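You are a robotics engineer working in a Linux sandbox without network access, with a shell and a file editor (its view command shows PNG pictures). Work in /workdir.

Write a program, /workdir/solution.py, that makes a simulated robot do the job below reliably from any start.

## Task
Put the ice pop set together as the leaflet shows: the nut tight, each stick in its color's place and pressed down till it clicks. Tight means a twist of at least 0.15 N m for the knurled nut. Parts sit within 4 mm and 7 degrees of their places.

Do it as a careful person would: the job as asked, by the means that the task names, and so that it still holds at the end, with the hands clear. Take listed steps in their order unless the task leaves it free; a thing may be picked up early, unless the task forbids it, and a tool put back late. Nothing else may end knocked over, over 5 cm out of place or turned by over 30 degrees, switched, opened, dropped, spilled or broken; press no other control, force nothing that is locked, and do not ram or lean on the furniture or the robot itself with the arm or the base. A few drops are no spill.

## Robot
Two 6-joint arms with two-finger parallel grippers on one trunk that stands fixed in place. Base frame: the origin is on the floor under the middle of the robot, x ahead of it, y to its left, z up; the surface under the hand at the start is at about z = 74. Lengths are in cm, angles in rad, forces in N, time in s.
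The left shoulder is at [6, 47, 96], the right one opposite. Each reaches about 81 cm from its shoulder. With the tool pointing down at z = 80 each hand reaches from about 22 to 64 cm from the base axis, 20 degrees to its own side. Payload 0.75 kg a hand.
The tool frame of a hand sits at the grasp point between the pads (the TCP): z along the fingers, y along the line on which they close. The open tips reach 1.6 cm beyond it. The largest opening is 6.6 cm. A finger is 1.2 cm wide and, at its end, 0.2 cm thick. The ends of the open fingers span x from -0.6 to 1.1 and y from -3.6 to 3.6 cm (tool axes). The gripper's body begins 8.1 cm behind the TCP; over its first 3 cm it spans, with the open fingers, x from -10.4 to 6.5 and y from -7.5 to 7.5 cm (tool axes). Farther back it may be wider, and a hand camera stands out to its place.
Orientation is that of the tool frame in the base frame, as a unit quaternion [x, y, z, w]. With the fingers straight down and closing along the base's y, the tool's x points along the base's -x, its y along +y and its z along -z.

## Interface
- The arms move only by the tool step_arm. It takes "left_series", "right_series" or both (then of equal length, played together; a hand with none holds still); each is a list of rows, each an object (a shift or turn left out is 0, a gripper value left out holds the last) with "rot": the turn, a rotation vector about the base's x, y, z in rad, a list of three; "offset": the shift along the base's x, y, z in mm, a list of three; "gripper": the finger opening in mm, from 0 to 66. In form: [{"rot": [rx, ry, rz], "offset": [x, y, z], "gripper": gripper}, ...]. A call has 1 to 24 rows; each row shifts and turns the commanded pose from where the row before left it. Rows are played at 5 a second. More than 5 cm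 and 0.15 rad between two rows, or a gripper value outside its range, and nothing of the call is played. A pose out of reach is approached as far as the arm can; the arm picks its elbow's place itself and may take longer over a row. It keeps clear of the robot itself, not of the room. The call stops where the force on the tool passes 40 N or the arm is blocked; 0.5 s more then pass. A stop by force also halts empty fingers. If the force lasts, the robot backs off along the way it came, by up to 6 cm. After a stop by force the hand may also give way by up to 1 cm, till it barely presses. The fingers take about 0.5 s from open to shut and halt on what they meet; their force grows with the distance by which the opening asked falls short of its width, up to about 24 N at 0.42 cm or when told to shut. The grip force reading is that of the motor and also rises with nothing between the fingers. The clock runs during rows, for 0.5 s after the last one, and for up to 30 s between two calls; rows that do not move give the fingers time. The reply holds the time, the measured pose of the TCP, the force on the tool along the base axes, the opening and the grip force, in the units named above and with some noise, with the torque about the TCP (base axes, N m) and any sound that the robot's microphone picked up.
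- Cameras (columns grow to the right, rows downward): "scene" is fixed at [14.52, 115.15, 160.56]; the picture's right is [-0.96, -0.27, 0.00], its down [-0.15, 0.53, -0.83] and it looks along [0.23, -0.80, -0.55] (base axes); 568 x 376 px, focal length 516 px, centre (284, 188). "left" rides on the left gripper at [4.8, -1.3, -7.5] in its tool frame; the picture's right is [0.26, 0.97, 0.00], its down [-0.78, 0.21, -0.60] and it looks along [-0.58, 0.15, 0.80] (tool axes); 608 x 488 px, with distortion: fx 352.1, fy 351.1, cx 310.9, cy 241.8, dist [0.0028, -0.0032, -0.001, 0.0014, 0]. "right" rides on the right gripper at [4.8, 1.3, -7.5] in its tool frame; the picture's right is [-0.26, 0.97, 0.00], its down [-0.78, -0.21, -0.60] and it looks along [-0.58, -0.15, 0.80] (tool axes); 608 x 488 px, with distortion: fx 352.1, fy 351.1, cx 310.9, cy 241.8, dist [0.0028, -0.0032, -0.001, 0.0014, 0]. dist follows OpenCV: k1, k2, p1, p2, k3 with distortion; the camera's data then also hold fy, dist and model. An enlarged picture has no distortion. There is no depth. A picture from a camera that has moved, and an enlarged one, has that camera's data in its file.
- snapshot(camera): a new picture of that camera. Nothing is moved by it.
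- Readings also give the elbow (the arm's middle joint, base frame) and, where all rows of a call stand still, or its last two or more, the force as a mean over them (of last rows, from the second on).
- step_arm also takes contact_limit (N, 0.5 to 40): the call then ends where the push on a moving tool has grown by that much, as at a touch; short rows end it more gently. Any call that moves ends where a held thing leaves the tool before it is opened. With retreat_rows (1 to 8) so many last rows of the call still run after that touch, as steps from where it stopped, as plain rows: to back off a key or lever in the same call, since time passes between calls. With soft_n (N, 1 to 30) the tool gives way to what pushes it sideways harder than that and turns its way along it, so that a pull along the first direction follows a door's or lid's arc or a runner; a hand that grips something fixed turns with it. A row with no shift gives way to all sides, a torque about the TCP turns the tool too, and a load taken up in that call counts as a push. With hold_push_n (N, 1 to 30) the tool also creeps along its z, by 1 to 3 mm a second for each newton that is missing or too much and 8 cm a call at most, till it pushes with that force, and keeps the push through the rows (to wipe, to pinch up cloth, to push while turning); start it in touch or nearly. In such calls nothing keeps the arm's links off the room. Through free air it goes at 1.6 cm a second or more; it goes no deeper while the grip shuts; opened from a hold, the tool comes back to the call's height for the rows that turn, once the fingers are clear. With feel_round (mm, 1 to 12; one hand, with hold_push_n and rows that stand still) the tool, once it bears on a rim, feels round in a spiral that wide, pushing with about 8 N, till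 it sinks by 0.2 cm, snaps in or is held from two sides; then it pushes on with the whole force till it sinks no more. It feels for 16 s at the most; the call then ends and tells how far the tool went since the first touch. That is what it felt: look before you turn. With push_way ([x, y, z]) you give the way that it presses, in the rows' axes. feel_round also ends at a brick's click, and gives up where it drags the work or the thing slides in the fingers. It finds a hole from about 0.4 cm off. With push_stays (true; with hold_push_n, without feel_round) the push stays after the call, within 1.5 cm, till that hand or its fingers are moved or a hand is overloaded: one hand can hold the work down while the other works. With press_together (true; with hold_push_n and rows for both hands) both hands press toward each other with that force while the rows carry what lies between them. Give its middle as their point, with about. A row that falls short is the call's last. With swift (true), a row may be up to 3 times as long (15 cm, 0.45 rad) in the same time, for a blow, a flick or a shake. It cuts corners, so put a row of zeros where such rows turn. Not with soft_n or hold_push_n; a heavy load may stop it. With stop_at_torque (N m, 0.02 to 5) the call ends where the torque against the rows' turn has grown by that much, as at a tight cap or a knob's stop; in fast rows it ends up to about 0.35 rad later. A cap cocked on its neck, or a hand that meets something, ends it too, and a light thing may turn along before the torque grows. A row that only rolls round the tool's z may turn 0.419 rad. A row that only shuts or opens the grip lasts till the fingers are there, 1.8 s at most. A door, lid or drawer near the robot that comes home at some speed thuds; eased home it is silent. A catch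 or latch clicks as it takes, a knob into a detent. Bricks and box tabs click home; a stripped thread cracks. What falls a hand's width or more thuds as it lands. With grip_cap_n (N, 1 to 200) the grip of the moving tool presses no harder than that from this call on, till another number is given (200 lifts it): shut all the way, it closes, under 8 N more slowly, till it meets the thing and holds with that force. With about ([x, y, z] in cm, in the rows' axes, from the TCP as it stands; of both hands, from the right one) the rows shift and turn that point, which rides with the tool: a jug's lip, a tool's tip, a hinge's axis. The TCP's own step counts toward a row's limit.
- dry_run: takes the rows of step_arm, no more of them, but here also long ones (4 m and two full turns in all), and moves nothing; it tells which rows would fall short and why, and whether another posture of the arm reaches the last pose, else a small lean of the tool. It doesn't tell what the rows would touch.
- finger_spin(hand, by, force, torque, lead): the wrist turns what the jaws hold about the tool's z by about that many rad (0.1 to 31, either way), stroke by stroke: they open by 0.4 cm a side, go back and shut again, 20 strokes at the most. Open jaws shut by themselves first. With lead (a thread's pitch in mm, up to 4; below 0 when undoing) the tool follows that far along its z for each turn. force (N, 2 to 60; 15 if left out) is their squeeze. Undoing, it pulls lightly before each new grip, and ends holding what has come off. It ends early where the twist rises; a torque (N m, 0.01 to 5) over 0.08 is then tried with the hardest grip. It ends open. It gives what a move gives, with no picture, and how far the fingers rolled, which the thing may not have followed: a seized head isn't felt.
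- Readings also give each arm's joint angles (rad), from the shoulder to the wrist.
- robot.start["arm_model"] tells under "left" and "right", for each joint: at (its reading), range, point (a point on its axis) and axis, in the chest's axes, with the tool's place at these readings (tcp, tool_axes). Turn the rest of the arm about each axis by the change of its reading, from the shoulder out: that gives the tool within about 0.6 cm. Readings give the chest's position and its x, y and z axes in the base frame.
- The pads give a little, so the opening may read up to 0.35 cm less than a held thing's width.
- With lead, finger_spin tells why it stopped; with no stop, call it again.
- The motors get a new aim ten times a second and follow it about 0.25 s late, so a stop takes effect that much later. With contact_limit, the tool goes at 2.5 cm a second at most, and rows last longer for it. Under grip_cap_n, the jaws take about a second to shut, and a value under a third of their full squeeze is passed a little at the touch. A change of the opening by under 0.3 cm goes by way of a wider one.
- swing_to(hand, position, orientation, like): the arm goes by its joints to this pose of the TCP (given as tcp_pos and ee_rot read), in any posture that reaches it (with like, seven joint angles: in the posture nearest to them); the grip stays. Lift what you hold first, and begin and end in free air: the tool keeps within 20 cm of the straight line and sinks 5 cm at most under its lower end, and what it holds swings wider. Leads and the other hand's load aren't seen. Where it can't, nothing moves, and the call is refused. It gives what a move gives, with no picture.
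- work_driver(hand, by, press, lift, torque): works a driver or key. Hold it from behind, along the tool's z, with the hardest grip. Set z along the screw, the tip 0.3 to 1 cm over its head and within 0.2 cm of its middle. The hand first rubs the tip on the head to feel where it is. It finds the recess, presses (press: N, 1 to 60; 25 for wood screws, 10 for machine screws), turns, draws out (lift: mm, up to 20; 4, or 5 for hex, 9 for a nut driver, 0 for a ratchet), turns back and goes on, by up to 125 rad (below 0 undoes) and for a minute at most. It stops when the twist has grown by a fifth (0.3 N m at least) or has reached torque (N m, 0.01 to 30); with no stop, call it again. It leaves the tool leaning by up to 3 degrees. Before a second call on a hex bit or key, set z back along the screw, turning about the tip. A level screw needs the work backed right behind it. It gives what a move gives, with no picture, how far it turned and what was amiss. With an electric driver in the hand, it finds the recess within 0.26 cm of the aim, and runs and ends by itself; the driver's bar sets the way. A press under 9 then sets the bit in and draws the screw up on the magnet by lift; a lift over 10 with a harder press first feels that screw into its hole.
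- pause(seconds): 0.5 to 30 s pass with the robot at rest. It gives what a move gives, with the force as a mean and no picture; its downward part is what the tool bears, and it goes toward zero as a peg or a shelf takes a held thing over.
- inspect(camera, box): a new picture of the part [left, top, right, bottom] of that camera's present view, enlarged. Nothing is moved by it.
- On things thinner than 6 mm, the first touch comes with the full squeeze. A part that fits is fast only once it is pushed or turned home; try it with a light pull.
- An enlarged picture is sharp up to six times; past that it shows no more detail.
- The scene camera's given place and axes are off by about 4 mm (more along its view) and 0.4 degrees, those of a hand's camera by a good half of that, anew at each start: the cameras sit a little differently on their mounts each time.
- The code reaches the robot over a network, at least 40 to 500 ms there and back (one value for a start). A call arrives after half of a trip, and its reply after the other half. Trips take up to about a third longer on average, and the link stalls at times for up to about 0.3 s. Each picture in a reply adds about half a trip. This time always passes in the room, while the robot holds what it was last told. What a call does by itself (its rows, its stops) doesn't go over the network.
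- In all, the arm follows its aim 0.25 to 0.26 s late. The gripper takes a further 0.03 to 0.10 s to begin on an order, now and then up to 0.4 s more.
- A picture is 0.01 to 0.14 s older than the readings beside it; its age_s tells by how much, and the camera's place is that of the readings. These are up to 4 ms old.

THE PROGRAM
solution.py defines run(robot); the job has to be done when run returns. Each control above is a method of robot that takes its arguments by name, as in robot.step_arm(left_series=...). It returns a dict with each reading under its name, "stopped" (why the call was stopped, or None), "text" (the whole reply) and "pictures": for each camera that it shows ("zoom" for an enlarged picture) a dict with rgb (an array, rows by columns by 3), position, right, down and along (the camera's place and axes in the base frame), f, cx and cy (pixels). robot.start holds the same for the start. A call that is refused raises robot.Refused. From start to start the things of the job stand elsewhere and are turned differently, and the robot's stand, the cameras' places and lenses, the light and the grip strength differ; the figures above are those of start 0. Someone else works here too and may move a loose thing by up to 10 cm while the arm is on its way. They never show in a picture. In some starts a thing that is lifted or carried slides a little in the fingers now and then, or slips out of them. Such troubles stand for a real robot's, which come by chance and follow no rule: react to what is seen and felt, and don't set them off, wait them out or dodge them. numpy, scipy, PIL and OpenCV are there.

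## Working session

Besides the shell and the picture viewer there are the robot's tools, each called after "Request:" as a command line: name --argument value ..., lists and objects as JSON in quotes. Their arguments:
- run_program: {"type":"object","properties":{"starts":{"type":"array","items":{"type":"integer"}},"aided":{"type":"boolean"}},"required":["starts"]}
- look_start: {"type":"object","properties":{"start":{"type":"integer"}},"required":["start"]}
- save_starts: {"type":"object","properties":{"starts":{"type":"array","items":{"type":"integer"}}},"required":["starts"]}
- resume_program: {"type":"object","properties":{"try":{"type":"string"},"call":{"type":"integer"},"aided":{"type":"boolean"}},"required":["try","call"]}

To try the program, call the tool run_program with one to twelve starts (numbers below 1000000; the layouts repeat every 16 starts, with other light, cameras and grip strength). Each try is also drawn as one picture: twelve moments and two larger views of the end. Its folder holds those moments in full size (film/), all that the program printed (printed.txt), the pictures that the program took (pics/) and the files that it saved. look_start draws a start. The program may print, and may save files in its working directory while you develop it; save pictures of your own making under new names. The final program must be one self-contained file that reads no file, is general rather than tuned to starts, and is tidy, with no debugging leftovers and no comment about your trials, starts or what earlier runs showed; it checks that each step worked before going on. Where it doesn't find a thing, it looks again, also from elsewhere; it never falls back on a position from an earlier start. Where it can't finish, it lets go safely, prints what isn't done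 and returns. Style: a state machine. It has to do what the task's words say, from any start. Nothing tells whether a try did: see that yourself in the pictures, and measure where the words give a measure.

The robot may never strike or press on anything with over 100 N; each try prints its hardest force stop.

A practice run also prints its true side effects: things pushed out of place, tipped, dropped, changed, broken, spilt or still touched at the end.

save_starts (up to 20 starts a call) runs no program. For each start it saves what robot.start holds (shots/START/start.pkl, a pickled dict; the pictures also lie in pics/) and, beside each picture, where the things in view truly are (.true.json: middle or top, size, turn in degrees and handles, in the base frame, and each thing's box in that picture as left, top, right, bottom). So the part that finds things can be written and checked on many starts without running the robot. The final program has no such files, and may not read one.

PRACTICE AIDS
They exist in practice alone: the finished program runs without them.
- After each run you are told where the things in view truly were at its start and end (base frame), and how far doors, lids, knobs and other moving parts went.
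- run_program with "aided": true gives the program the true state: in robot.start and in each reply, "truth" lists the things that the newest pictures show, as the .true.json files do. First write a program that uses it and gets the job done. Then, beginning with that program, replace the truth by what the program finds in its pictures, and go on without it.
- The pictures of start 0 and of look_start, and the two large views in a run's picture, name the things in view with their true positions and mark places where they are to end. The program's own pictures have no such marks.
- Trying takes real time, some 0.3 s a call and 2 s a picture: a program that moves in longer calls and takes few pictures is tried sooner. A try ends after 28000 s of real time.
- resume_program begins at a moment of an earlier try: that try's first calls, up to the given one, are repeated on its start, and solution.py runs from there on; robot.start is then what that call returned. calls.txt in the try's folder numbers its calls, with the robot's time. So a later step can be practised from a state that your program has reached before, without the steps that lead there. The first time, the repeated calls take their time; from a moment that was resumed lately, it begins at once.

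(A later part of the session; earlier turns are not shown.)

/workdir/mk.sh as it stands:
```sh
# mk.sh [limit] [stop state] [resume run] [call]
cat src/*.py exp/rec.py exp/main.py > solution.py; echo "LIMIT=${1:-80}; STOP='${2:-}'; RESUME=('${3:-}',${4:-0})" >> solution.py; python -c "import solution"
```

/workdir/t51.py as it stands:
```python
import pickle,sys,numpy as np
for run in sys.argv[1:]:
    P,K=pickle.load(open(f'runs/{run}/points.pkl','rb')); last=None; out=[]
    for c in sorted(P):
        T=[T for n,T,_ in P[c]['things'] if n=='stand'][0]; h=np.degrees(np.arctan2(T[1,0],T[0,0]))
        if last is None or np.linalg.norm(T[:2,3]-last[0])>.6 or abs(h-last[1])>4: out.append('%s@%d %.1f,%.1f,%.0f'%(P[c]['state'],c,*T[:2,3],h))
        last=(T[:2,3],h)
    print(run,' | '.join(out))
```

```bash
cd /workdir && grep -n "STATE" runs/022_start17/trace.txt | head -20; sh mk.sh 90 MOLDS 022_start17 243
```

```text
1:[0] STATE CALIBRATE clock 0.00 cpu 0.80 MB 90
36:[84] STATE STAND clock 129.90 cpu 104.70 MB 387
45:[107] STATE STAND clock 196.90 cpu 109.95 MB 387
54:[130] STATE STAND clock 236.90 cpu 113.28 MB 387
63:[143] STATE RECOVER clock 259.90 cpu 115.03 MB 387
68:[161] STATE SURVEY clock 297.50 cpu 116.86 MB 387
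74:[243] STATE STAND clock 421.40 cpu 129.42 MB 387
76:[243] STATE RECOVER clock 421.40 cpu 130.03 MB 387
77:[243] STATE SURVEY clock 421.40 cpu 130.05 MB 387
81:[325] STATE STAND clock 555.00 cpu 138.87 MB 387
83:[325] STATE RECOVER clock 555.00 cpu 139.24 MB 387
84:[325] STATE SURVEY clock 555.00 cpu 139.27 MB 387
89:[407] STATE STAND clock 684.00 cpu 147.60 MB 406
91:[407] STATE RECOVER clock 684.00 cpu 148.03 MB 406
92:[407] STATE SURVEY clock 684.00 cpu 148.07 MB 406
96:[489] STATE STAND clock 813.60 cpu 156.73 MB 420
98:[489] STATE RECOVER clock 813.60 cpu 157.12 MB 423
99:[489] STATE SURVEY clock 813.60 cpu 157.17 MB 423
103:[571] STATE STAND clock 943.10 cpu 164.98 MB 433
105:[571] STATE RECOVER clock 943.10 cpu 165.40 MB 450
```

Request:
resume_program --try "022_start17" --call 243

```text
start 17: the program ran to its end; ended at 901 s after 311 calls; force stops 0; side effects: none; picture: runs/023_start17/film.png
truly, at the start (base frame, cm): ice pop stand middle [42.8, -10.3, 78.3], turned 153.0 degrees; slotted frame middle [56.4, 14.0, 77.2], turned -90.0 degrees; ice pop mold middle [33.2, 4.7, 78.4], turned -18.0 degrees; ice pop mold middle [39.6, 14.0, 78.9], turned -90.0 degrees; ice pop mold middle [39.6, 6.8, 78.9], turned -90.0 degrees; ice pop mold middle [42.9, 29.9, 78.4], turned 15.0 degrees; ice pop mold middle [34.1, 27.7, 78.4], turned 169.0 degrees; ice pop mold middle [33.2, 17.6, 78.4], turned 161.0 degrees; knurled nut middle [38.3, -34.2, 74.8], turned -104.0 degrees; blue pop stick middle [59.2, -10.3, 76.8], turned 136.0 degrees; purple pop stick middle [62.3, -35.0, 75.8], turned 57.0 degrees; pink pop stick middle [42.4, -43.0, 76.4], turned -89.0 degrees; pink pop stick middle [39.2, -25.6, 76.8], turned -172.0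 degrees; purple pop stick middle [63.3, -45.1, 75.8], turned -97.0 degrees; blue pop stick middle [41.4, -47.5, 77.3], turned 21.0 degrees; mold drying board middle [49.6, 14.0, 75.5], turned -90.0 degrees
truly, at the end (base frame, cm): ice pop stand middle [44.2, 57.7, 78.3], turned 89.0 degrees; slotted frame middle [44.3, 57.7, 82.4], turned 89.0 degrees; ice pop mold middle [39.6, 16.9, 78.9], turned -95.0 degrees; ice pop mold middle [34.1, 27.7, 78.4], turned 169.0 degrees; ice pop mold middle [33.2, 17.6, 78.4], turned 161.0 degrees; knurled nut middle [44.2, 57.7, 82.5], turned 107.0 degrees; blue pop stick middle [45.3, -27.6, 76.8], turned 11.0 degrees; pink pop stick middle [42.4, -43.0, 76.4], turned -89.0 degrees; pink pop stick middle [39.2, -25.6, 76.8], turned -172.0 degrees; purple pop stick middle [63.3, -45.1, 75.8], turned -97.0 degrees; blue pop stick middle [41.4, -47.5, 77.3], turned 21.0 degrees; purple t-shirt middle [43.9, -70.7, 77.1], its own corners (two of the hem, then the upper outer ends) [[38.3, -78.6, 74.2], [36.1, -61.2, 74.5], [43.0, -64.1, 74.1], [43.9, -72.9, 74.1]], the middle of its top edge [45.6, -63.3, 74.6], 19% lying open; cone stand base middle [71.6, 70.5, 74.9], turned -90.0 degrees; blue ice cream ball middle [76.6, 44.0, 77.1], turned -90.0 degrees; stick drying board middle [48.6, -42.0, 77.2], turned -90.0 degrees; topping board middle [75.1, 40.0, 75.5], turned -90.0 degrees
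stopped by the harness
```

```bash
cd /workdir && cut -c1-220 runs/023_start17/trace.txt | head -150; export OMP_NUM_THREADS=1; python t51.py 023_start17 | tail -30
```

```text
[2] STATE SURVEY clock 423.10 cpu 0.94 MB 278
[84] stock mold board 0.55 1407.59
[84] stock stick 0.59 228.32
[84] things 17
[84] STATE STAND clock 545.00 cpu 6.98 MB 313
[84] seize stand [ 47.21 -16.01  78.37] right post 1.60 tilt 29.85 then 29.85 cost 0.57 [0.  0.  3.5]
[86] locate stand 0.79 62.03 [ 0.02 -0.12  0.03 -0.01  0.07 -0.03]
[90] grip stand post 1.60 1.41 [-0.08  0.12 -0.34 -0.13  0.06 -0.04]
[98] again stand 0.77 [ 0.21 -0.17  0.63  0.14 -0.8   0.  ]
[98] STATE STAND clock 574.50 cpu 8.20 MB 313
[98] seize stand [44.5  -6.2  78.37] left post 1.60 tilt 30.00 then 30.00 cost 2.54 [-1.75 -3.03  2.5 ]
[102] locate stand 0.75 64.75 [-0.04 -0.13  0.04  0.   -0.06  0.02]
[107] grip stand post 1.60 1.54 [ 0.24  0.54 -0.06  0.01 -0.05 -0.03]
[107] haul [-1.  0.  0.] 65.56
[110] load stand 0.72 30.82 [-0.39 -1.49 -0.1  -0.2   0.02  0.06] 1.54
[113] load stand 0.74 31.42 [-0.16  0.16  0.07  0.08  0.06  0.02] 1.54
[115] sink stand 0.90 [0.05 0.11 1.04]
[116] sink stand -0.15 [0.15 0.13 0.04]
[123] again stand 0.74 [-0.01 -0.13  0.07  0.18  0.17  0.06]
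[123] STATE STAND clock 620.50 cpu 9.30 MB 313
[123] STATE FRAME clock 620.50 cpu 9.31 MB 313
[127] locate stand 0.70 153.67 [-0.01 -0.07  0.03 -0.01  0.03 -0.03]
[127] seize frame [56.71 14.09 77.19] left middle 4.40 tilt 9.99 then 10.00 cost 0.52 [0.  0.  3.5]
[130] locate frame 0.52 79.05 [ 0.04 -0.07 -4.68 -0.1   1.37  0.06]
[135] settle off [0.24 0.08 0.37]
[139] grip frame middle 4.40 4.31 [-0.08  0.64  0.3  -0.07  0.06 -0.03]
[141] load frame 0.74 53.49 [-0.09 -0.07  0.21  0.01  0.   -0.02] 4.28
[144] load frame 0.70 53.60 [ 0.09  0.22 -0.23  0.03 -0.02  0.02] 4.28
[144] locate stand 0.47 3.38 [-0.    0.   -0.01  0.03  0.05 -0.  ]
[150] peck 0 0 [-0.34  0.08 -1.91]
[151]   down 0.85 [-0.19  0.06 -0.96] 0.98 [0.2, 0.0, 0.7]
[152]   down -0.30 [-0.03 -0.01 -0.  ] 0.01 [-2.2, -1.9, 8.8]
[155] locate frame 0.73 79.43 [ 0.06 -0.06 -0.17  0.03 -0.01  0.02]
[155] STATE FRAME clock 666.00 cpu 10.07 MB 313
[155] STATE NUT clock 666.00 cpu 10.08 MB 313
[155] seize nut [ 38.91 -34.24  74.76] right top 2.30 tilt 0.00 then 0.00 cost 3.57 [0.  0.  3.5]
[157] locate nut 0.65 11.42 [ 0.02  0.03 -3.18 -0.05  0.03  0.  ]
[165] grip nut top 2.30 2.29 [ 0.3  -0.4   0.12 -0.06  0.07 -0.01]
[167] load nut 0.74 6.46 [ 0.    0.01 -0.   -0.07  0.06 -0.02] 2.29
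[170] load nut 0.68 6.78 [-0.    0.01 -0.    0.03 -0.11  0.04] 2.29
[173] sink nut 0.90 [0.03 0.07 0.84]
[174] sink nut -0.15 [-0.03  0.06 -0.08]
[181] again nut 0.81 [ 0.16  0.7  -2.71 -0.11  0.04 -0.02]
[181] STATE NUT clock 710.70 cpu 15.67 MB 313
[181] seize nut [33.39  3.54 74.82] left top 2.30 tilt 0.00 then 0.00 cost 0.07 [0.  0.  3.5]
[185] locate nut 0.74 11.44 [-0.    0.02 -1.59  0.   -0.06  0.01]
[189] grip nut top 2.30 2.19 [ 0.11  0.2  -0.21 -0.12  0.08 -0.21]
[191] load nut 0.70 5.97 [ 0.    0.   -0.   -0.07 -0.02  0.09] 2.19
[194] load nut 0.66 6.14 [-0.   -0.01  0.    0.07  0.03  0.01] 2.18
[194] locate frame 0.68 69.57 [ 0.03 -0.07  0.19 -0.02 -0.01  0.01]
[194] stud 0.39 [-0.02 -0.05  0.  ]
[200] peck 0 0 [-0.    0.15 -1.45]
[201]   down 0.35 [-0.06  0.11 -0.66] 0.66 [0.8, 0.7, 1.4]
[202] nut started [-0.02  0.03  0.46] [0.5, -0.9, 3.5] 0.04
[204] STATE SCREW clock 753.30 cpu 16.13 MB 313
[207] locate frame 0.69 59.93 [ 0.08 -0.16 -0.64 -0.06 -0.01 -0.03]
[213] stroke True 2.67 [0.06 0.   2.06] [-6.1, -1.6, 23.2] 0.01
[217] locate frame 0.70 36.62 [ 0.04  0.06  0.15 -0.    0.03 -0.02]
[225] stroke True 2.69 [0.08 0.07 2.14] [-2.8, -2.2, 18.8] 0.00
[229] locate frame 0.74 37.58 [-0.02  0.11 -0.03  0.06  0.06  0.  ]
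[235] stroke True 2.67 [0.07 0.11 2.07] [-3.3, -2.1, 14.2] 0.04
[239] locate frame 0.71 38.33 [-0.03  0.06 -0.22  0.01  0.03  0.01]
[243] stroke True 2.68 [0.12 0.04 2.19] [-1.6, 1.4, 13.0] -0.01
[247] locate frame 0.71 41.31 [-0.    0.09  0.18  0.06 -0.08  0.02]
[252] stroke True 2.68 [-0.02  0.01  1.97] [-5.1, -0.7, 19.0] 0.03
[256] locate frame 0.71 38.94 [-0.03  0.02 -0.18  0.    0.01 -0.02]
[260] stroke True 2.65 [0.01 0.04 2.26] [-1.7, -0.7, 13.7] 0.10
[264] locate frame 0.73 39.82 [-0.02  0.06  0.   -0.08 -0.06  0.  ]
[270] step_arm >> stopped in row 2 (left hand): the torque grew by the amount asked; the commanded pose is now the measured one
[270] stroke False -2.57 [ 0.14 -0.02  2.25] [0.6, -0.3, 4.5] -0.11
[272] STATE TIGHTEN clock 863.20 cpu 16.83 MB 313
[273] locate frame 0.68 67.94 [ 0.05 -0.04 -0.23  0.1  -0.03  0.01]
[273] nut height 0.71 [0.   0.01 0.02]
[277] locate frame 0.71 62.42 [ 0.05 -0.13  0.04  0.03 -0.01  0.02]
[307] tighten [0.   0.   0.16 0.15 0.18 0.17 0.17 0.21 0.21 0.25 0.21 0.27 0.29 0.25 0.27 0.23 0.24 0.25 0.25 0.26 0.3  0.31 0.38 0.3  0.37 0.37] [0.7, -0.2, 9.2] 0.51
[311] STATE MOLDS clock 900.70 cpu 17.13 MB 313
[311] real 726.72 cpu 17.15
023_start17 SURVEY@2 47.2,-16.0,152 | STAND@98 44.5,-6.2,153 | FRAME@123 44.2,57.7,90
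```

```bash
cd /workdir && rm -rf src_024 && cp -r src src_024 && sh mk.sh 200
```

```text
(no output)
```

Request:
run_program --starts '[32,33,35,36,37,38,39,40]'

```text
start 32: the program ran to its end; ended at 1519 s after 784 calls; force stops 0; side effects: none; picture: runs/024_start32/film.png
truly, at the start (base frame, cm): ice pop stand middle [52.6, 3.7, 78.3], turned -94.0 degrees; slotted frame middle [61.4, 29.0, 77.2], turned -90.0 degrees; ice pop mold middle [37.9, 22.9, 78.4], turned 29.0 degrees; ice pop mold middle [38.5, 36.4, 78.4], turned -153.0 degrees; ice pop mold middle [40.3, 11.2, 78.4], turned -59.0 degrees; ice pop mold middle [45.8, 46.5, 78.4], turned -64.0 degrees; ice pop mold middle [40.8, -1.7, 78.4], turned 83.0 degrees; ice pop mold middle [58.5, 45.0, 78.4], turned -137.0 degrees; knurled nut middle [38.4, -17.9, 74.8], turned 76.0 degrees; blue pop stick middle [70.7, -29.2, 76.8], turned -60.0 degrees; purple pop stick middle [69.0, -7.6, 76.2], turned 130.0 degrees; pink pop stick middle [35.5, -24.1, 75.8], turned -159.0 degrees; pink pop stick middle [38.5, -13.4, 76.8], turned -122.0 degrees; purple pop stick middle [37.5, -36.4, 76.8], turned -90.0 degrees; blue pop stick middle [65.6, -37.7, 76.8], turned -129.0 degrees; mold drying board middle [54.6, 29.0, 75.5], turned -90.0 degrees
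truly, at the end (base frame, cm): ice pop stand middle [45.4, 64.7, 78.3], turned 91.0 degrees; slotted frame middle [45.4, 64.8, 82.4], turned 91.0 degrees; ice pop mold middle [41.9, 64.8, 80.1], turned 91.0 degrees; ice pop mold middle [41.9, 58.2, 80.1], turned -89.0 degrees; ice pop mold middle [41.7, 71.4, 80.1], turned 91.0 degrees; ice pop mold middle [49.1, 58.3, 80.1], turned 91.0 degrees; ice pop mold middle [48.9, 64.7, 80.1], turned 91.0 degrees; ice pop mold middle [48.9, 71.3, 80.1], turned -89.0 degrees; knurled nut middle [45.4, 64.7, 82.5], turned 142.0 degrees; blue pop stick middle [41.9, 58.3, 83.9], turned 90.0 degrees; purple pop stick middle [49.0, 64.8, 83.9], turned -89.0 degrees; pink pop stick middle [49.1, 58.3, 83.9], turned -89.0 degrees; pink pop stick middle [41.8, 71.4, 83.9], turned 90.0 degrees; purple pop stick middle [41.9, 64.7, 83.9], turned 91.0 degrees; blue pop stick middle [48.9, 71.2, 83.9], turned 90.0 degrees; purple t-shirt middle [48.9, -55.7, 77.1], its own corners (two of the hem, then the upper outer ends) [[43.3, -63.6, 74.2], [41.1, -46.2, 74.5], [48.0, -49.1, 74.1], [48.9, -57.9, 74.1]], the middle of its top edge [50.6, -48.3, 74.6], 19% lying open
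STAND: the stand is not where it was
lacks []

start 33: the program ran to its end; ended at 1651 s after 755 calls; force stops 0; side effects: none; picture: runs/024_start33/film.png
truly, at the start (base frame, cm): ice pop stand middle [42.8, -10.3, 78.3], turned 153.0 degrees; slotted frame middle [56.4, 14.0, 77.2], turned -90.0 degrees; ice pop mold middle [33.2, 4.7, 78.4], turned -18.0 degrees; ice pop mold middle [39.6, 14.0, 78.9], turned -90.0 degrees; ice pop mold middle [39.6, 6.8, 78.9], turned -90.0 degrees; ice pop mold middle [42.9, 29.9, 78.4], turned 15.0 degrees; ice pop mold middle [34.1, 27.7, 78.4], turned 169.0 degrees; ice pop mold middle [33.2, 17.6, 78.4], turned 161.0 degrees; knurled nut middle [38.3, -34.2, 74.8], turned -104.0 degrees; blue pop stick middle [59.2, -10.3, 76.8], turned 136.0 degrees; purple pop stick middle [62.3, -35.0, 75.8], turned 57.0 degrees; pink pop stick middle [42.4, -43.0, 76.4], turned -89.0 degrees; pink pop stick middle [39.2, -25.6, 76.8], turned -172.0 degrees; purple pop stick middle [63.3, -45.1, 75.8], turned -97.0 degrees; blue pop stick middle [41.4, -47.5, 77.3], turned 21.0 degrees; mold drying board middle [49.6, 14.0, 75.5], turned -90.0 degrees
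truly, at the end (base frame, cm): ice pop stand middle [43.9, 57.6, 78.3], turned 89.0 degrees; slotted frame middle [43.8, 57.6, 82.4], turned 89.0 degrees; ice pop mold middle [40.4, 64.2, 80.1], turned 89.0 degrees; ice pop mold middle [47.4, 57.4, 80.1], turned 89.0 degrees; ice pop mold middle [47.6, 64.0, 80.1], turned 89.0 degrees; ice pop mold middle [40.3, 57.6, 80.1], turned 89.0 degrees; ice pop mold middle [40.2, 50.9, 80.1], turned -91.0 degrees; ice pop mold middle [47.4, 50.8, 80.1], turned -91.0 degrees; knurled nut middle [43.9, 57.6, 82.5], turned 117.0 degrees; blue pop stick middle [40.2, 50.9, 83.9], turned 90.0 degrees; purple pop stick middle [47.4, 57.5, 83.9], turned 89.0 degrees; pink pop stick middle [47.4, 50.8, 83.9], turned -90.0 degrees; pink pop stick middle [40.4, 64.2, 83.9], turned 90.0 degrees; purple pop stick middle [40.3, 57.6, 83.9], turned 90.0 degrees; blue pop stick middle [47.6, 64.1, 83.9], turned 89.0 degrees; purple t-shirt middle [43.9, -70.7, 77.1], its own corners (two of the hem, then the upper outer ends) [[38.3, -78.6, 74.2], [36.1, -61.2, 74.5], [43.0, -64.1, 74.1], [43.9, -72.9, 74.1]], the middle of its top edge [45.6, -63.3, 74.6], 19% lying open
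MOLDS: the mold board is not where it was
lacks []

start 35: the program ran to its end; ended at 1568 s after 858 calls; force stops 0; side effects: none; picture: runs/024_start35/film.png
truly, at the start (base frame, cm): ice pop stand middle [50.6, 1.6, 78.3], turned 11.0 degrees; slotted frame middle [53.1, 28.2, 77.2], turned -88.0 degrees; ice pop mold middle [30.4, 44.4, 78.4], turned 111.0 degrees; ice pop mold middle [28.1, 27.2, 78.4], turned -94.0 degrees; ice pop mold middle [44.5, 10.5, 75.7], turned -162.0 degrees; ice pop mold middle [42.1, 50.9, 78.4], turned -100.0 degrees; ice pop mold middle [42.3, 27.9, 78.9], turned -88.0 degrees; ice pop mold middle [30.4, -3.8, 78.4], turned -25.0 degrees; knurled nut middle [28.4, -20.4, 74.8], turned 139.0 degrees; blue pop stick middle [27.3, -6.2, 76.8], turned 145.0 degrees; purple pop stick middle [30.4, 13.8, 76.8], turned 117.0 degrees; pink pop stick middle [42.3, -5.2, 77.6], turned 83.0 degrees; pink pop stick middle [37.6, -32.2, 76.3], turned -108.0 degrees; purple pop stick middle [58.5, -40.8, 76.8], turned -89.0 degrees; blue pop stick middle [55.5, -29.8, 75.7], turned -111.0 degrees; stick drying board middle [43.6, -27.0, 77.2], turned -90.0 degrees
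truly, at the end (base frame, cm): ice pop stand middle [39.9, 77.1, 78.3], turned 0.0 degrees; slotted frame middle [40.0, 77.1, 82.4], turned 0.0 degrees; ice pop mold middle [33.4, 80.7, 80.1], turned 180.0 degrees; ice pop mold middle [46.6, 80.8, 80.1], turned 0.0 degrees; ice pop mold middle [40.0, 80.8, 80.1], turned 0.0 degrees; ice pop mold middle [40.0, 73.6, 80.1], turned 180.0 degrees; ice pop mold middle [33.3, 73.6, 80.1], turned 0.0 degrees; ice pop mold middle [46.6, 73.6, 80.1], turned 0.0 degrees; knurled nut middle [39.9, 77.1, 82.5], turned -27.0 degrees; blue pop stick middle [46.6, 73.6, 83.9], turned 0.0 degrees; purple pop stick middle [39.9, 80.8, 84.0], turned -180.0 degrees; pink pop stick middle [46.6, 80.7, 83.9], turned -180.0 degrees; pink pop stick middle [33.4, 73.6, 83.9], turned 180.0 degrees; purple pop stick middle [40.1, 73.6, 83.9], turned 180.0 degrees; blue pop stick middle [33.5, 80.7, 83.9], turned 180.0 degrees; purple t-shirt middle [38.9, -55.7, 77.1], its own corners (two of the hem, then the upper outer ends) [[33.3, -63.6, 74.2], [31.1, -46.2, 74.5], [38.0, -49.1, 74.1], [38.9, -57.9, 74.1]], the middle of its top edge [40.6, -48.3, 74.6], 19% lying open
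FRAME: the stand is not where it was
lacks []

start 36: the program ran to its end; ended at 1142 s after 644 calls; force stops 0; side effects: none; picture: runs/024_start36/film.png
truly, at the start (base frame, cm): ice pop stand middle [54.9, 0.3, 78.3], turned -85.0 degrees; slotted frame middle [56.4, 29.0, 77.2], turned -90.0 degrees; ice pop mold middle [40.5, 10.8, 78.4], turned 134.0 degrees; ice pop mold middle [36.1, 42.3, 78.4], turned -167.0 degrees; ice pop mold middle [34.6, -1.9, 78.4], turned -70.0 degrees; ice pop mold middle [46.9, 47.2, 78.4], turned -84.0 degrees; ice pop mold middle [33.4, 26.0, 78.4], turned -81.0 degrees; ice pop mold middle [41.5, 2.2, 78.4], turned 167.0 degrees; knurled nut middle [76.1, -30.9, 74.8], turned 118.0 degrees; blue pop stick middle [35.3, -27.2, 75.7], turned 92.0 degrees; purple pop stick middle [49.0, -44.4, 76.8], turned 62.0 degrees; pink pop stick middle [65.8, -32.3, 75.8], turned -112.0 degrees; pink pop stick middle [42.1, -19.5, 77.3], turned -134.0 degrees; purple pop stick middle [66.0, -25.0, 75.8], turned 114.0 degrees; blue pop stick middle [43.7, -28.4, 76.3], turned -151.0 degrees; mold drying board middle [49.6, 29.0, 75.5], turned -90.0 degrees
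truly, at the end (base frame, cm): ice pop stand middle [43.6, 66.3, 78.3], turned 89.0 degrees; slotted frame middle [43.7, 66.3, 82.4], turned 89.0 degrees; ice pop mold middle [40.2, 72.9, 80.1], turned -91.0 degrees; ice pop mold middle [40.0, 59.8, 80.1], turned -91.0 degrees; ice pop mold middle [47.4, 73.0, 80.1], turned 89.0 degrees; ice pop mold middle [40.2, 66.4, 80.1], turned 89.0 degrees; ice pop mold middle [47.4, 66.3, 80.1], turned 89.0 degrees; ice pop mold middle [47.1, 59.6, 80.1], turned -91.0 degrees; knurled nut middle [43.6, 66.3, 82.5], turned -3.0 degrees; blue pop stick middle [47.5, 73.0, 83.9], turned -91.0 degrees; purple pop stick middle [40.2, 66.3, 83.9], turned -91.0 degrees; pink pop stick middle [40.3, 73.0, 83.9], turned 89.0 degrees; pink pop stick middle [47.1, 59.7, 83.9], turned 89.0 degrees; purple pop stick middle [47.4, 66.3, 83.9], turned -91.0 degrees; blue pop stick middle [40.0, 59.8, 83.9], turned 88.0 degrees; purple t-shirt middle [43.9, -55.7, 77.0], its own corners (two of the hem, then the upper outer ends) [[38.3, -63.6, 74.2], [36.1, -46.2, 74.5], [43.1, -49.1, 74.1], [43.9, -57.9, 74.1]], the middle of its top edge [45.7, -48.4, 74.2], 19% lying open
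lacks []

start 37: the program ran to its end; ended at 1548 s after 863 calls; force stops 0; side effects: none; picture: runs/024_start37/film.png
truly, at the start (base frame, cm): ice pop stand middle [48.1, -8.3, 78.3], turned -93.0 degrees; slotted frame middle [51.4, 19.0, 77.2], turned -90.0 degrees; ice pop mold middle [27.7, 33.1, 78.4], turned 26.0 degrees; ice pop mold middle [27.7, -0.3, 78.4], turned -90.0 degrees; ice pop mold middle [29.0, 17.2, 78.4], turned -2.0 degrees; ice pop mold middle [40.6, 26.2, 78.9], turned -90.0 degrees; ice pop mold middle [42.5, 37.8, 78.4], turned 150.0 degrees; ice pop mold middle [36.4, 1.2, 78.4], turned 119.0 degrees; knurled nut middle [57.2, -37.5, 74.8], turned -27.0 degrees; blue pop stick middle [39.7, -35.2, 77.3], turned -62.0 degrees; purple pop stick middle [56.4, -13.5, 76.8], turned -109.0 degrees; pink pop stick middle [27.9, -41.8, 76.8], turned -95.0 degrees; pink pop stick middle [32.3, -23.3, 76.8], turned -102.0 degrees; purple pop stick middle [39.7, -21.1, 75.8], turned 16.0 degrees; blue pop stick middle [42.4, -52.8, 75.8], turned -129.0 degrees; mold drying board middle [44.6, 19.0, 75.5], turned -90.0 degrees
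truly, at the end (base frame, cm): ice pop stand middle [41.2, 65.8, 78.3], turned 91.0 degrees; slotted frame middle [41.3, 65.8, 82.4], turned 91.0 degrees; ice pop mold middle [44.8, 65.8, 80.1], turned 91.0 degrees; ice pop mold middle [37.9, 59.1, 80.1], turned 91.0 degrees; ice pop mold middle [45.1, 59.3, 80.1], turned 91.0 degrees; ice pop mold middle [37.6, 65.9, 80.1], turned 91.0 degrees; ice pop mold middle [44.9, 72.4, 80.1], turned -89.0 degrees; ice pop mold middle [37.7, 72.3, 80.1], turned -89.0 degrees; knurled nut middle [41.2, 65.8, 82.5], turned 141.0 degrees; blue pop stick middle [37.9, 59.1, 83.9], turned 92.0 degrees; purple pop stick middle [44.9, 65.8, 83.9], turned 91.0 degrees; pink pop stick middle [45.1, 59.3, 83.9], turned -88.0 degrees; pink pop stick middle [37.7, 72.3, 83.9], turned 91.0 degrees; purple pop stick middle [37.6, 65.9, 83.9], turned 91.0 degrees; blue pop stick middle [44.9, 72.3, 83.9], turned -89.0 degrees; purple t-shirt middle [38.9, -65.7, 77.1], its own corners (two of the hem, then the upper outer ends) [[33.3, -73.6, 74.2], [31.1, -56.2, 74.5], [38.0, -59.1, 74.1], [38.9, -67.9, 74.1]], the middle of its top edge [40.6, -58.3, 74.6], 19% lying open
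STICKS: the frame is not where it was
RECOVER: the stick is not in the fingers as it should be
RECOVER: the stick is not in the fingers as it should be
lacks []

start 38: the program ran to its end; ended at 1984 s after 917 calls; force stops 0; side effects: none; picture: runs/024_start38/film.png
truly, at the start (base frame, cm): ice pop stand middle [47.6, -3.6, 78.3], turned -90.0 degrees; slotted frame middle [55.0, 23.1, 77.2], turned -90.0 degrees; ice pop mold middle [39.2, 43.1, 78.4], turned 78.0 degrees; ice pop mold middle [31.5, -13.3, 78.4], turned 25.0 degrees; ice pop mold middle [28.7, 16.9, 78.4], turned -36.0 degrees; ice pop mold middle [31.8, 39.6, 78.4], turned 3.0 degrees; ice pop mold middle [44.2, 23.1, 78.9], turned -90.0 degrees; ice pop mold middle [34.2, 5.7, 78.4], turned -85.0 degrees; knurled nut middle [29.8, -30.9, 74.8], turned 98.0 degrees; blue pop stick middle [30.0, -23.9, 76.8], turned -160.0 degrees; purple pop stick middle [58.7, -23.8, 75.8], turned -24.0 degrees; pink pop stick middle [51.7, -21.1, 80.4], turned 3.0 degrees; pink pop stick middle [38.1, -31.0, 76.3], turned 139.0 degrees; purple pop stick middle [60.3, -39.1, 75.8], turned -15.0 degrees; blue pop stick middle [45.1, -45.0, 76.8], turned -31.0 degrees; stick drying board middle [44.3, -32.2, 77.2], turned -88.0 degrees
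truly, at the end (base frame, cm): ice pop stand middle [41.2, 64.5, 78.3], turned 99.0 degrees; slotted frame middle [41.2, 64.5, 82.4], turned 99.0 degrees; ice pop mold middle [37.8, 63.9, 80.1], turned 99.0 degrees; ice pop mold middle [44.8, 65.1, 80.1], turned 98.0 degrees; ice pop mold middle [36.7, 70.4, 80.1], turned 99.0 degrees; ice pop mold middle [43.8, 71.6, 80.1], turned 99.0 degrees; ice pop mold middle [45.8, 58.6, 80.1], turned 99.0 degrees; ice pop mold middle [38.6, 57.5, 80.1], turned 99.0 degrees; knurled nut middle [41.2, 64.5, 82.5], turned -177.0 degrees; blue pop stick middle [43.8, 71.6, 84.0], turned 99.0 degrees; purple pop stick middle [44.8, 65.0, 83.9], turned -81.0 degrees; pink pop stick middle [45.8, 58.6, 83.9], turned -81.0 degrees; pink pop stick middle [36.8, 70.4, 83.9], turned -81.0 degrees; purple pop stick middle [37.8, 63.9, 83.9], turned -82.0 degrees; blue pop stick middle [38.6, 57.6, 83.9], turned 99.0 degrees; purple t-shirt middle [38.9, -60.7, 77.1], its own corners (two of the hem, then the upper outer ends) [[33.3, -68.6, 74.2], [31.1, -51.2, 74.5], [38.0, -54.1, 74.1], [38.9, -62.9, 74.1]], the middle of its top edge [40.6, -53.3, 74.6], 19% lying open
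STICKS: the frame is not where it was
RECOVER: the stick did not stay where it was put
STICKS: the left hand does not see the stick
lacks []

start 39: the program ran to its end; ended at 1279 s after 755 calls; force stops 0; side effects: none; picture: runs/024_start39/film.png
truly, at the start (base frame, cm): ice pop stand middle [44.6, 5.9, 78.3], turned 117.0 degrees; slotted frame middle [51.4, 34.0, 77.2], turned -90.0 degrees; ice pop mold middle [28.5, 37.9, 78.4], turned -123.0 degrees; ice pop mold middle [28.2, 46.7, 78.4], turned -7.0 degrees; ice pop mold middle [27.1, 27.6, 75.5], turned 33.0 degrees; ice pop mold middle [35.5, 49.4, 78.4], turned -105.0 degrees; ice pop mold middle [40.6, 34.0, 78.9], turned -90.0 degrees; ice pop mold middle [60.4, 9.7, 78.4], turned -52.0 degrees; knurled nut middle [36.9, -14.6, 75.3], turned -15.0 degrees; blue pop stick middle [57.7, -28.0, 75.8], turned -83.0 degrees; purple pop stick middle [65.2, -22.9, 76.8], turned -1.0 degrees; pink pop stick middle [42.4, -40.0, 75.8], turned -59.0 degrees; pink pop stick middle [32.7, -29.9, 76.8], turned -67.0 degrees; purple pop stick middle [58.2, -16.1, 76.8], turned 91.0 degrees; blue pop stick middle [27.3, -11.8, 76.8], turned 100.0 degrees; stick drying board middle [43.6, -22.0, 77.2], turned -90.0 degrees
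truly, at the end (base frame, cm): ice pop stand middle [40.1, 67.9, 78.3], turned 92.0 degrees; slotted frame middle [40.0, 67.9, 82.4], turned 92.0 degrees; ice pop mold middle [43.9, 61.5, 80.1], turned -88.0 degrees; ice pop mold middle [36.3, 74.5, 80.1], turned 92.0 degrees; ice pop mold middle [43.7, 68.1, 80.1], turned 92.0 degrees; ice pop mold middle [36.7, 61.2, 80.1], turned -88.0 degrees; ice pop mold middle [43.5, 74.6, 80.1], turned 91.0 degrees; ice pop mold middle [36.5, 67.8, 80.1], turned 90.0 degrees; knurled nut middle [40.1, 67.9, 82.5], turned -85.0 degrees; blue pop stick middle [36.8, 61.3, 84.0], turned 92.0 degrees; purple pop stick middle [43.8, 68.1, 83.9], turned -88.0 degrees; pink pop stick middle [36.3, 74.4, 83.9], turned -88.0 degrees; pink pop stick middle [43.9, 61.6, 83.9], turned -88.0 degrees; purple pop stick middle [36.5, 67.8, 83.9], turned -90.0 degrees; blue pop stick middle [43.5, 74.7, 84.0], turned 91.0 degrees; purple t-shirt middle [38.9, -50.7, 77.1], its own corners (two of the hem, then the upper outer ends) [[33.3, -58.6, 74.2], [31.1, -41.2, 74.5], [38.0, -44.1, 74.1], [38.9, -52.9, 74.1]], the middle of its top edge [40.7, -43.2, 74.6], 19% lying open
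STAND: the stand has slid in the fingers
lacks []

start 40: the program ran to its end; ended at 1440 s after 695 calls; force stops 0; side effects: none; picture: runs/024_start40/film.png
truly, at the start (base frame, cm): ice pop stand middle [52.6, 5.5, 78.3], turned -90.0 degrees; slotted frame middle [56.4, 34.0, 77.2], turned -90.0 degrees; ice pop mold middle [36.0, 18.6, 78.4], turned 2.0 degrees; ice pop mold middle [34.2, 32.5, 78.4], turned -96.0 degrees; ice pop mold middle [40.1, 12.5, 78.4], turned -95.0 degrees; ice pop mold middle [41.0, 50.8, 75.5], turned -7.0 degrees; ice pop mold middle [49.0, 51.9, 78.4], turned 66.0 degrees; ice pop mold middle [42.4, -0.1, 78.4], turned 104.0 degrees; knurled nut middle [34.2, -11.4, 74.8], turned 109.0 degrees; blue pop stick middle [65.3, -33.8, 75.8], turned -100.0 degrees; purple pop stick middle [45.8, -40.7, 75.9], turned -16.0 degrees; pink pop stick middle [38.3, -30.9, 76.8], turned -180.0 degrees; pink pop stick middle [61.5, -1.1, 76.7], turned -168.0 degrees; purple pop stick middle [68.5, -20.3, 76.8], turned -38.0 degrees; blue pop stick middle [44.0, -24.1, 77.3], turned -26.0 degrees; mold drying board middle [49.6, 34.0, 75.5], turned -90.0 degrees
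truly, at the end (base frame, cm): ice pop stand middle [41.1, 71.4, 78.3], turned 91.0 degrees; slotted frame middle [41.1, 71.4, 82.4], turned 91.0 degrees; ice pop mold middle [37.5, 78.0, 80.1], turned 90.0 degrees; ice pop mold middle [44.8, 64.9, 80.1], turned 91.0 degrees; ice pop mold middle [44.5, 78.0, 80.1], turned 91.0 degrees; ice pop mold middle [37.6, 71.4, 80.1], turned 91.0 degrees; ice pop mold middle [37.7, 64.8, 80.1], turned 91.0 degrees; ice pop mold middle [44.7, 71.5, 80.1], turned -89.0 degrees; knurled nut middle [41.1, 71.4, 82.5], turned -118.0 degrees; blue pop stick middle [44.6, 78.1, 84.0], turned 91.0 degrees; purple pop stick middle [37.6, 71.3, 84.0], turned 91.0 degrees; pink pop stick middle [37.5, 77.9, 84.0], turned 91.0 degrees; pink pop stick middle [44.8, 65.0, 83.9], turned 91.0 degrees; purple pop stick middle [44.8, 71.6, 83.9], turned 91.0 degrees; blue pop stick middle [37.7, 64.9, 84.0], turned 91.0 degrees; purple t-shirt middle [43.9, -50.7, 77.0], its own corners (two of the hem, then the upper outer ends) [[38.3, -58.6, 74.2], [36.2, -41.1, 74.5], [43.1, -44.1, 74.1], [43.9, -52.9, 74.1]], the middle of its top edge [45.9, -43.1, 74.5], 19% lying open
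lacks []
```

```bash
cd /workdir; for s in 37 38 39; do echo == $s; grep -n -B12 -A6 "TROUBLE" runs/024_start$s/trace.txt | cut -c1-200; done
```

```text
== 37
276-[685] load stick 0.58 10.85 [ 0.68  0.09  0.12 -0.04  0.06  0.11] 0.22
277-[688] meet 0.71 [ 1.63 -0.68 -1.03  0.25 -0.63 -0.1 ]
278-[693] settle off [-0.05 -0.    0.35]
279-[694] grip stick handle 1.16 1.16 [ 0.5  -0.09  0.01  0.07  0.05 -0.3 ]
280-[697] load stick 0.71 7.73 [ 1.48 -8.82  0.24 -0.19  0.01  0.32] 1.12
281-[700] load stick 0.57 8.33 [-0.43  0.99  0.84  0.01  0.01  0.17] 1.11
282-[700] locate frame 0.73 24.35 [ 0.05  0.2  -0.03  0.02 -0.03  0.1 ]
283-[707] peck 0 0 [-0.12  0.02 -1.18]
284-[708] press False [ 0.94 -1.07  0.31  0.19  0.38  0.72] [-5.6, -6.4, 23.2]
285-[711] load at first 0.30
286-[711] load stick 0.47 7.31 [ 0.25 -7.51 -0.42 -1.11 -0.03 -0.04] 1.11
287-[711] locate frame 0.28 12.95 [ 0.1   0.11  0.01 -0.37  0.67  0.02]
288:[711] TROUBLE the frame is not where it was
289-[711] STATE RECOVER clock 1265.10 cpu 137.23 MB 407
290-[719] load at first 0.08
291-[719] load stick 0.22 7.16 [  0.84 -69.05   1.16  -0.6    0.1   -1.55] 1.10
292:[719] TROUBLE the stick is not in the fingers as it should be
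293-[719] STATE RECOVER clock 1289.90 cpu 139.12 MB 407
294-[722] load at first 0.08
295-[722] load stick 0.18 10.85 [-0.22 -2.43 -0.34  2.31 -0.03  0.23] 1.10
296:[722] TROUBLE the stick is not in the fingers as it should be
297-[722] STATE RECOVER clock 1296.50 cpu 140.94 MB 407
298-[730] STATE SURVEY clock 1315.80 cpu 141.03 MB 407
299-[812] set 0.56 [-0.    0.14 -1.66 -0.27  0.81 -0.1 ]
300-[812] stock stick 0.17 206.77
301-[812] found stick blue 0.69 232.85 [36.04 -7.41 76.7 ]
302-[812] things 17
== 38
206-[490] load stick 0.73 9.05 [ 0.71 -0.75 -0.54 -0.04 -0.05 -0.07] 1.09
207-[490] locate frame 0.48 10.94 [0.15 0.23 0.46 0.04 0.06 0.03]
208-[497] peck 0 0 [ 0.14  0.01 -0.76]
209-[498] press False [ 0.4  -0.85  0.07  0.11 -0.08  0.57] [4.1, -1.8, 7.5]
210-[499] press False [ 0.67 -1.22  0.14  0.14 -0.05  0.59] [2.1, -1.0, 9.2]
211-[500] press False [ 0.88 -1.48  0.22  0.08 -0.07  0.55] [3.8, -1.3, 11.2]
212-[501] press False [ 1.17 -2.04  0.37  0.14 -0.07  0.58] [4.2, -1.0, 13.5]
213-[502] press False [ 1.25 -2.12  0.41  0.13 -0.08  0.51] [1.8, -1.9, 15.4]
214-[503] press False [ 1.4  -2.49  0.53  0.17 -0.09  0.49] [2.0, -3.7, 18.3]
215-[506] load at first 0.48
216-[506] load stick 0.62 7.02 [ -0.43 -34.77  -1.5   -0.93  -0.07   0.09] 1.08
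217-[506] locate frame 0.29 8.36 [ 0.01  0.02 -2.43 -0.19  0.15  0.01]
218:[506] TROUBLE the frame is not where it was
219-[506] STATE RECOVER clock 1069.10 cpu 90.76 MB 420
220-[513] load stick 0.60 7.84 [-0.77 -4.94  0.91  0.09  0.04  0.18] 1.08
221-[515] sink stick 0.90 [ 0.3  -0.28  1.4 ]
222-[516] sink stick -0.15 [ 0.19 -0.01 -0.03]
223-[523] again stick 0.18 [15.26 -0.4  -3.57 -1.13  0.58  0.7 ]
224:[523] TROUBLE the stick did not stay where it was put
225-[523] STATE RECOVER clock 1113.80 cpu 92.10 MB 420
226-[526] STATE SURVEY clock 1123.20 cpu 92.18 MB 420
227-[608] set 0.63 [ 0.19 -0.02  8.47  0.91  2.11 -0.13]
228-[608] stock stick 0.09 237.43
229-[608] found stick blue 0.75 227.96 [37.8  -4.11 76.71]
230-[608] things 17
--
247-[634] peck 0 0 [ 0.04 -0.02 -0.99]
248-[635] step_arm >> heard: snap
249-[635] press True [ 0.21 -0.2  -0.2   0.05 -0.05  0.11] [0.1, 0.8, 15.4]
250-[638] STATE STICKS clock 1361.70 cpu 106.00 MB 420
251-[638] seize stick blue [ 44.76 -45.3   76.71] right rim 0.83 tilt 25.35 then 40.00 cost 1.50 [0.  0.  3.5]
252-[640] locate stick blue 0.64 26.42 [ 0.06  0.05 -0.02 -0.02  0.01  0.01]
253-[645] grip stick rim 0.83 0.76 [ 0.21  0.63 -0.63 -0.21  0.18 -0.12]
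254-[647] load stick 0.59 20.61 [ 1.26 -0.84  0.81  0.02 -0.03  0.02] 0.78
255-[650] load at first 0.46
256-[650] load stick 0.56 18.37 [  2.19 -24.38  -1.19  -0.33  -0.11   0.21] 0.78
257-[652] load stick 0.54 18.65 [ 0.39 -0.33  0.35 -0.16 -0.01  0.1 ] 0.78
258-[655] meet 0.26 [ 0.18 -0.61 -0.32 -0.05 -0.15  0.04]
259:[655] TROUBLE the left hand does not see the stick
260-[655] STATE RECOVER clock 1399.80 cpu 108.21 MB 420
261-[662] load at first 0.34
262-[662] load stick 0.74 20.86 [-2.58 25.26  1.62  0.39  0.06  0.02] 0.78
263-[664] sink stick 0.90 [0.15 0.05 1.03]
264-[665] sink stick -0.15 [0.13 0.02 0.01]
265-[672] again stick 0.71 [ 0.56  0.23  4.58 -0.14  0.23 -0.06]
== 39
32-[84] found mold 0.36 253.76 [54.78 40.91 78.38]
33-[84] found mold 0.34 267.14 [54.83 27.63 78.34]
34-[84] found mold 0.34 262.96 [47.22 40.91 78.43]
35-[84] found mold 0.28 294.56 [47.69 27.73 78.74]
36-[84] found mold 0.24 280.89 [47.42 34.42 78.71]
37-[84] things 17
38-[84] STATE STAND clock 130.20 cpu 72.48 MB 443
39-[84] seize stand [44.35  6.15 78.39] left post 1.60 tilt 29.96 then 30.00 cost 0.83 [0.  0.  3.5]
40-[86] locate stand 0.80 52.78 [ 0.06 -0.09  0.01 -0.01  0.02 -0.01]
41-[89] grip stand post 1.60 1.49 [-0.18 -0.13  0.14 -0.02 -0.15  0.11]
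42-[89] haul [0. 0. 0.] 56.01
43-[91] step_arm >> stopped in row 16 (left hand): the force on the tool changed by as much as was asked; the commanded pose now lies on the row's line, as far along as the tool got
44:[93] TROUBLE the stand has slid in the fingers
45-[93] STATE RECOVER clock 177.60 cpu 73.19 MB 443
46-[98] STATE SURVEY clock 186.40 cpu 73.25 MB 443
47-[181] stock stand 0.22 877.27
48-[181] found stand 0.74 957.81 [44.58  6.15 78.38]
49-[181] things 17
50-[181] STATE STAND clock 311.40 cpu 81.61 MB 443
```

```bash
cd /workdir && export OMP_NUM_THREADS=1; python t51.py 024_start32 024_start33 024_start35 024_start36 024_start37 024_start38 024_start39 024_start40 | cut -c1-400; grep -h "tighten \[" runs/024_*/trace.txt | cut -c1-260
```

```text
024_start32 STAND@84 52.8,3.9,87 | STAND@171 55.0,-1.4,86 | FRAME@198 45.6,65.0,-90
024_start33 STAND@84 43.2,-10.4,153 | FRAME@176 43.9,57.7,90
024_start35 STAND@84 50.4,1.5,11 | FRAME@152 39.6,77.1,-0 | STAND@244 42.2,85.0,0 | FRAME@266 39.6,77.1,-0
024_start36 STAND@84 54.8,0.6,95 | FRAME@107 42.8,66.5,-90
024_start37 STAND@84 48.4,-8.0,88 | FRAME@154 41.0,65.0,-90 | STICKS@812 41.0,66.2,-89
024_start38 STAND@84 47.7,-4.0,89 | FRAME@106 41.0,61.8,-89 | STICKS@608 41.9,64.2,-81
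024_start39 STAND@84 44.4,6.2,117 | FRAME@203 39.8,68.0,91
024_start40 STAND@84 52.2,5.0,90 | FRAME@133 41.0,70.8,-89
[358] tighten [0.   0.   0.21 0.24 0.28 0.26 0.34 0.29 0.33 0.34 0.44] [-2.5, -1.7, 12.2] 0.67
[335] tighten [0.   0.   0.13 0.13 0.18 0.04 0.19 0.2  0.21 0.23 0.2  0.19 0.26 0.23 0.28 0.23 0.29 0.27 0.35 0.14 0.36 0.38] [-1.8, 1.9, 9.0] 0.30
[444] tighten [0.   0.   0.12 0.16 0.16 0.19 0.18 0.23 0.26 0.31 0.27 0.34 0.31 0.33 0.4 ] [-0.2, -1.0, 16.3] 0.55
[288] tighten [0.   0.   0.23 0.21 0.22 0.28 0.24 0.26 0.24 0.33 0.23 0.29 0.24 0.21 0.19 0.24 0.23 0.28 0.26 0.26 0.29 0.3  0.26 0.25 0.3  0.26 0.27 0.36 0.26 0.33 0.38] [-8.3, -3.7, 14.6] 0.24
[310] tighten [0 0] [-1.1, -1.7, 15.4] 0.08
[365] tighten [0.   0.   0.18 0.17 0.16 0.16 0.2  0.21 0.29 0.32 0.25 0.29 0.21 0.24 0.26 0.24 0.24 0.1  0.17 0.13 0.13 0.12 0.17 0.2  0.28 0.32 0.31 0.33 0.32 0.3  0.34 0.33 0.19 0.27 0.4  0.38] [-4.7, -2.7, 6.0] 0.19
[257] tighten [0.   0.   0.17 0.2  0.19 0.24 0.25 0.24 0.26 0.3  0.36 0.34 0.44] [-1.6, -1.4, 11.2] 0.64
[360] tighten [0.   0.   0.13 0.23 0.26 0.32 0.31 0.33 0.35 0.37] [-2.0, 0.2, 8.4] 0.40
[289] tighten [0.   0.   0.21 0.18 0.2  0.23 0.25 0.24 0.27 0.32 0.38 0.34] [-2.2, -1.0, 13.1] 0.64
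```

```bash
cd /workdir && export OMP_NUM_THREADS=1; cat t31.py t49.py; sed -n 195,210p runs/024_start38/trace.txt | cut -c1-200; python t49.py 024_start38:490,506 024_start37:700,711
```

```text
from off import *
run=sys.argv[1]; a,b=int(sys.argv[2]),int(sys.argv[3])
g,V,P,K=job(run)
ims=[]
for i in range(a,b+1):
    n,k,r=g.log[i]
    g.reply.update(r)
    for arm in g.arms:
        if f'{arm.side}_series' in k or k.get('camera')==arm.side: print(i,n,arm.side,arm.tool[:3,3],'z',arm.tool[:3,2],'x',arm.tool[:3,0],arm.read('ft_force'),arm.read('moment'),arm.opening,r.get('stopped'),[l for l in r['text'].splitlines() if 'heard' in l])
    if n=='snapshot': ims.append(bgr(r))
if ims: sheet(ims,min(3,len(ims)),'v/a.png')
from off import *
ims=[]
for a in sys.argv[1:]:
    run,cs=a.split(':'); g,V,P,K=job(run)
    for c in map(int,cs.split(',')):
        ts=[t[0] for j,w,t in K if j==c]
        ims.append(overlay(V[c],ts,full=1) if ts else V[c].rgb[:,:,::-1].copy())
sheet(ims,min(3,len(ims)),'v/a.png')
[466] STATE STICKS clock 986.70 cpu 83.78 MB 420
[466] seize stick blue [ 29.85 -24.11  76.67] right blade 0.30 tilt 4.60 then 45.00 cost 0.82 [0.  0.  3.5]
[468] locate stick blue 0.71 17.31 [ 0.01 -0.03 -0.22  0.01  0.04  0.  ]
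[471] grip stick blade 0.30 0.20 [ 0.03  0.34  0.12 -0.11  0.18 -0.09]
[473] load stick 0.73 12.13 [-0.06 -0.59  0.   -0.04  0.09 -0.02] 0.20
[476] load at first 0.37
[476] load stick 0.53 12.92 [ 1.41 32.57  5.17  1.08 -0.17  0.35] 0.20
[478] load stick 0.55 12.72 [ 1.    0.52  0.28 -0.04  0.06  0.03] 0.20
[481] meet 0.70 [ 1.43 -1.9  -1.57  0.13 -0.71 -0.36]
[484] grip stick handle 1.16 1.10 [-0.15 -0.15  0.1   0.02 -0.07  0.04]
[487] load stick 0.66 8.97 [  2.56 -10.62   0.5   -0.12   0.03   0.31] 1.09
[490] load stick 0.73 9.05 [ 0.71 -0.75 -0.54 -0.04 -0.05 -0.07] 1.09
[490] locate frame 0.48 10.94 [0.15 0.23 0.46 0.04 0.06 0.03]
[497] peck 0 0 [ 0.14  0.01 -0.76]
[498] press False [ 0.4  -0.85  0.07  0.11 -0.08  0.57] [4.1, -1.8, 7.5]
[499] press False [ 0.67 -1.22  0.14  0.14 -0.05  0.59] [2.1, -1.0, 9.2]
```

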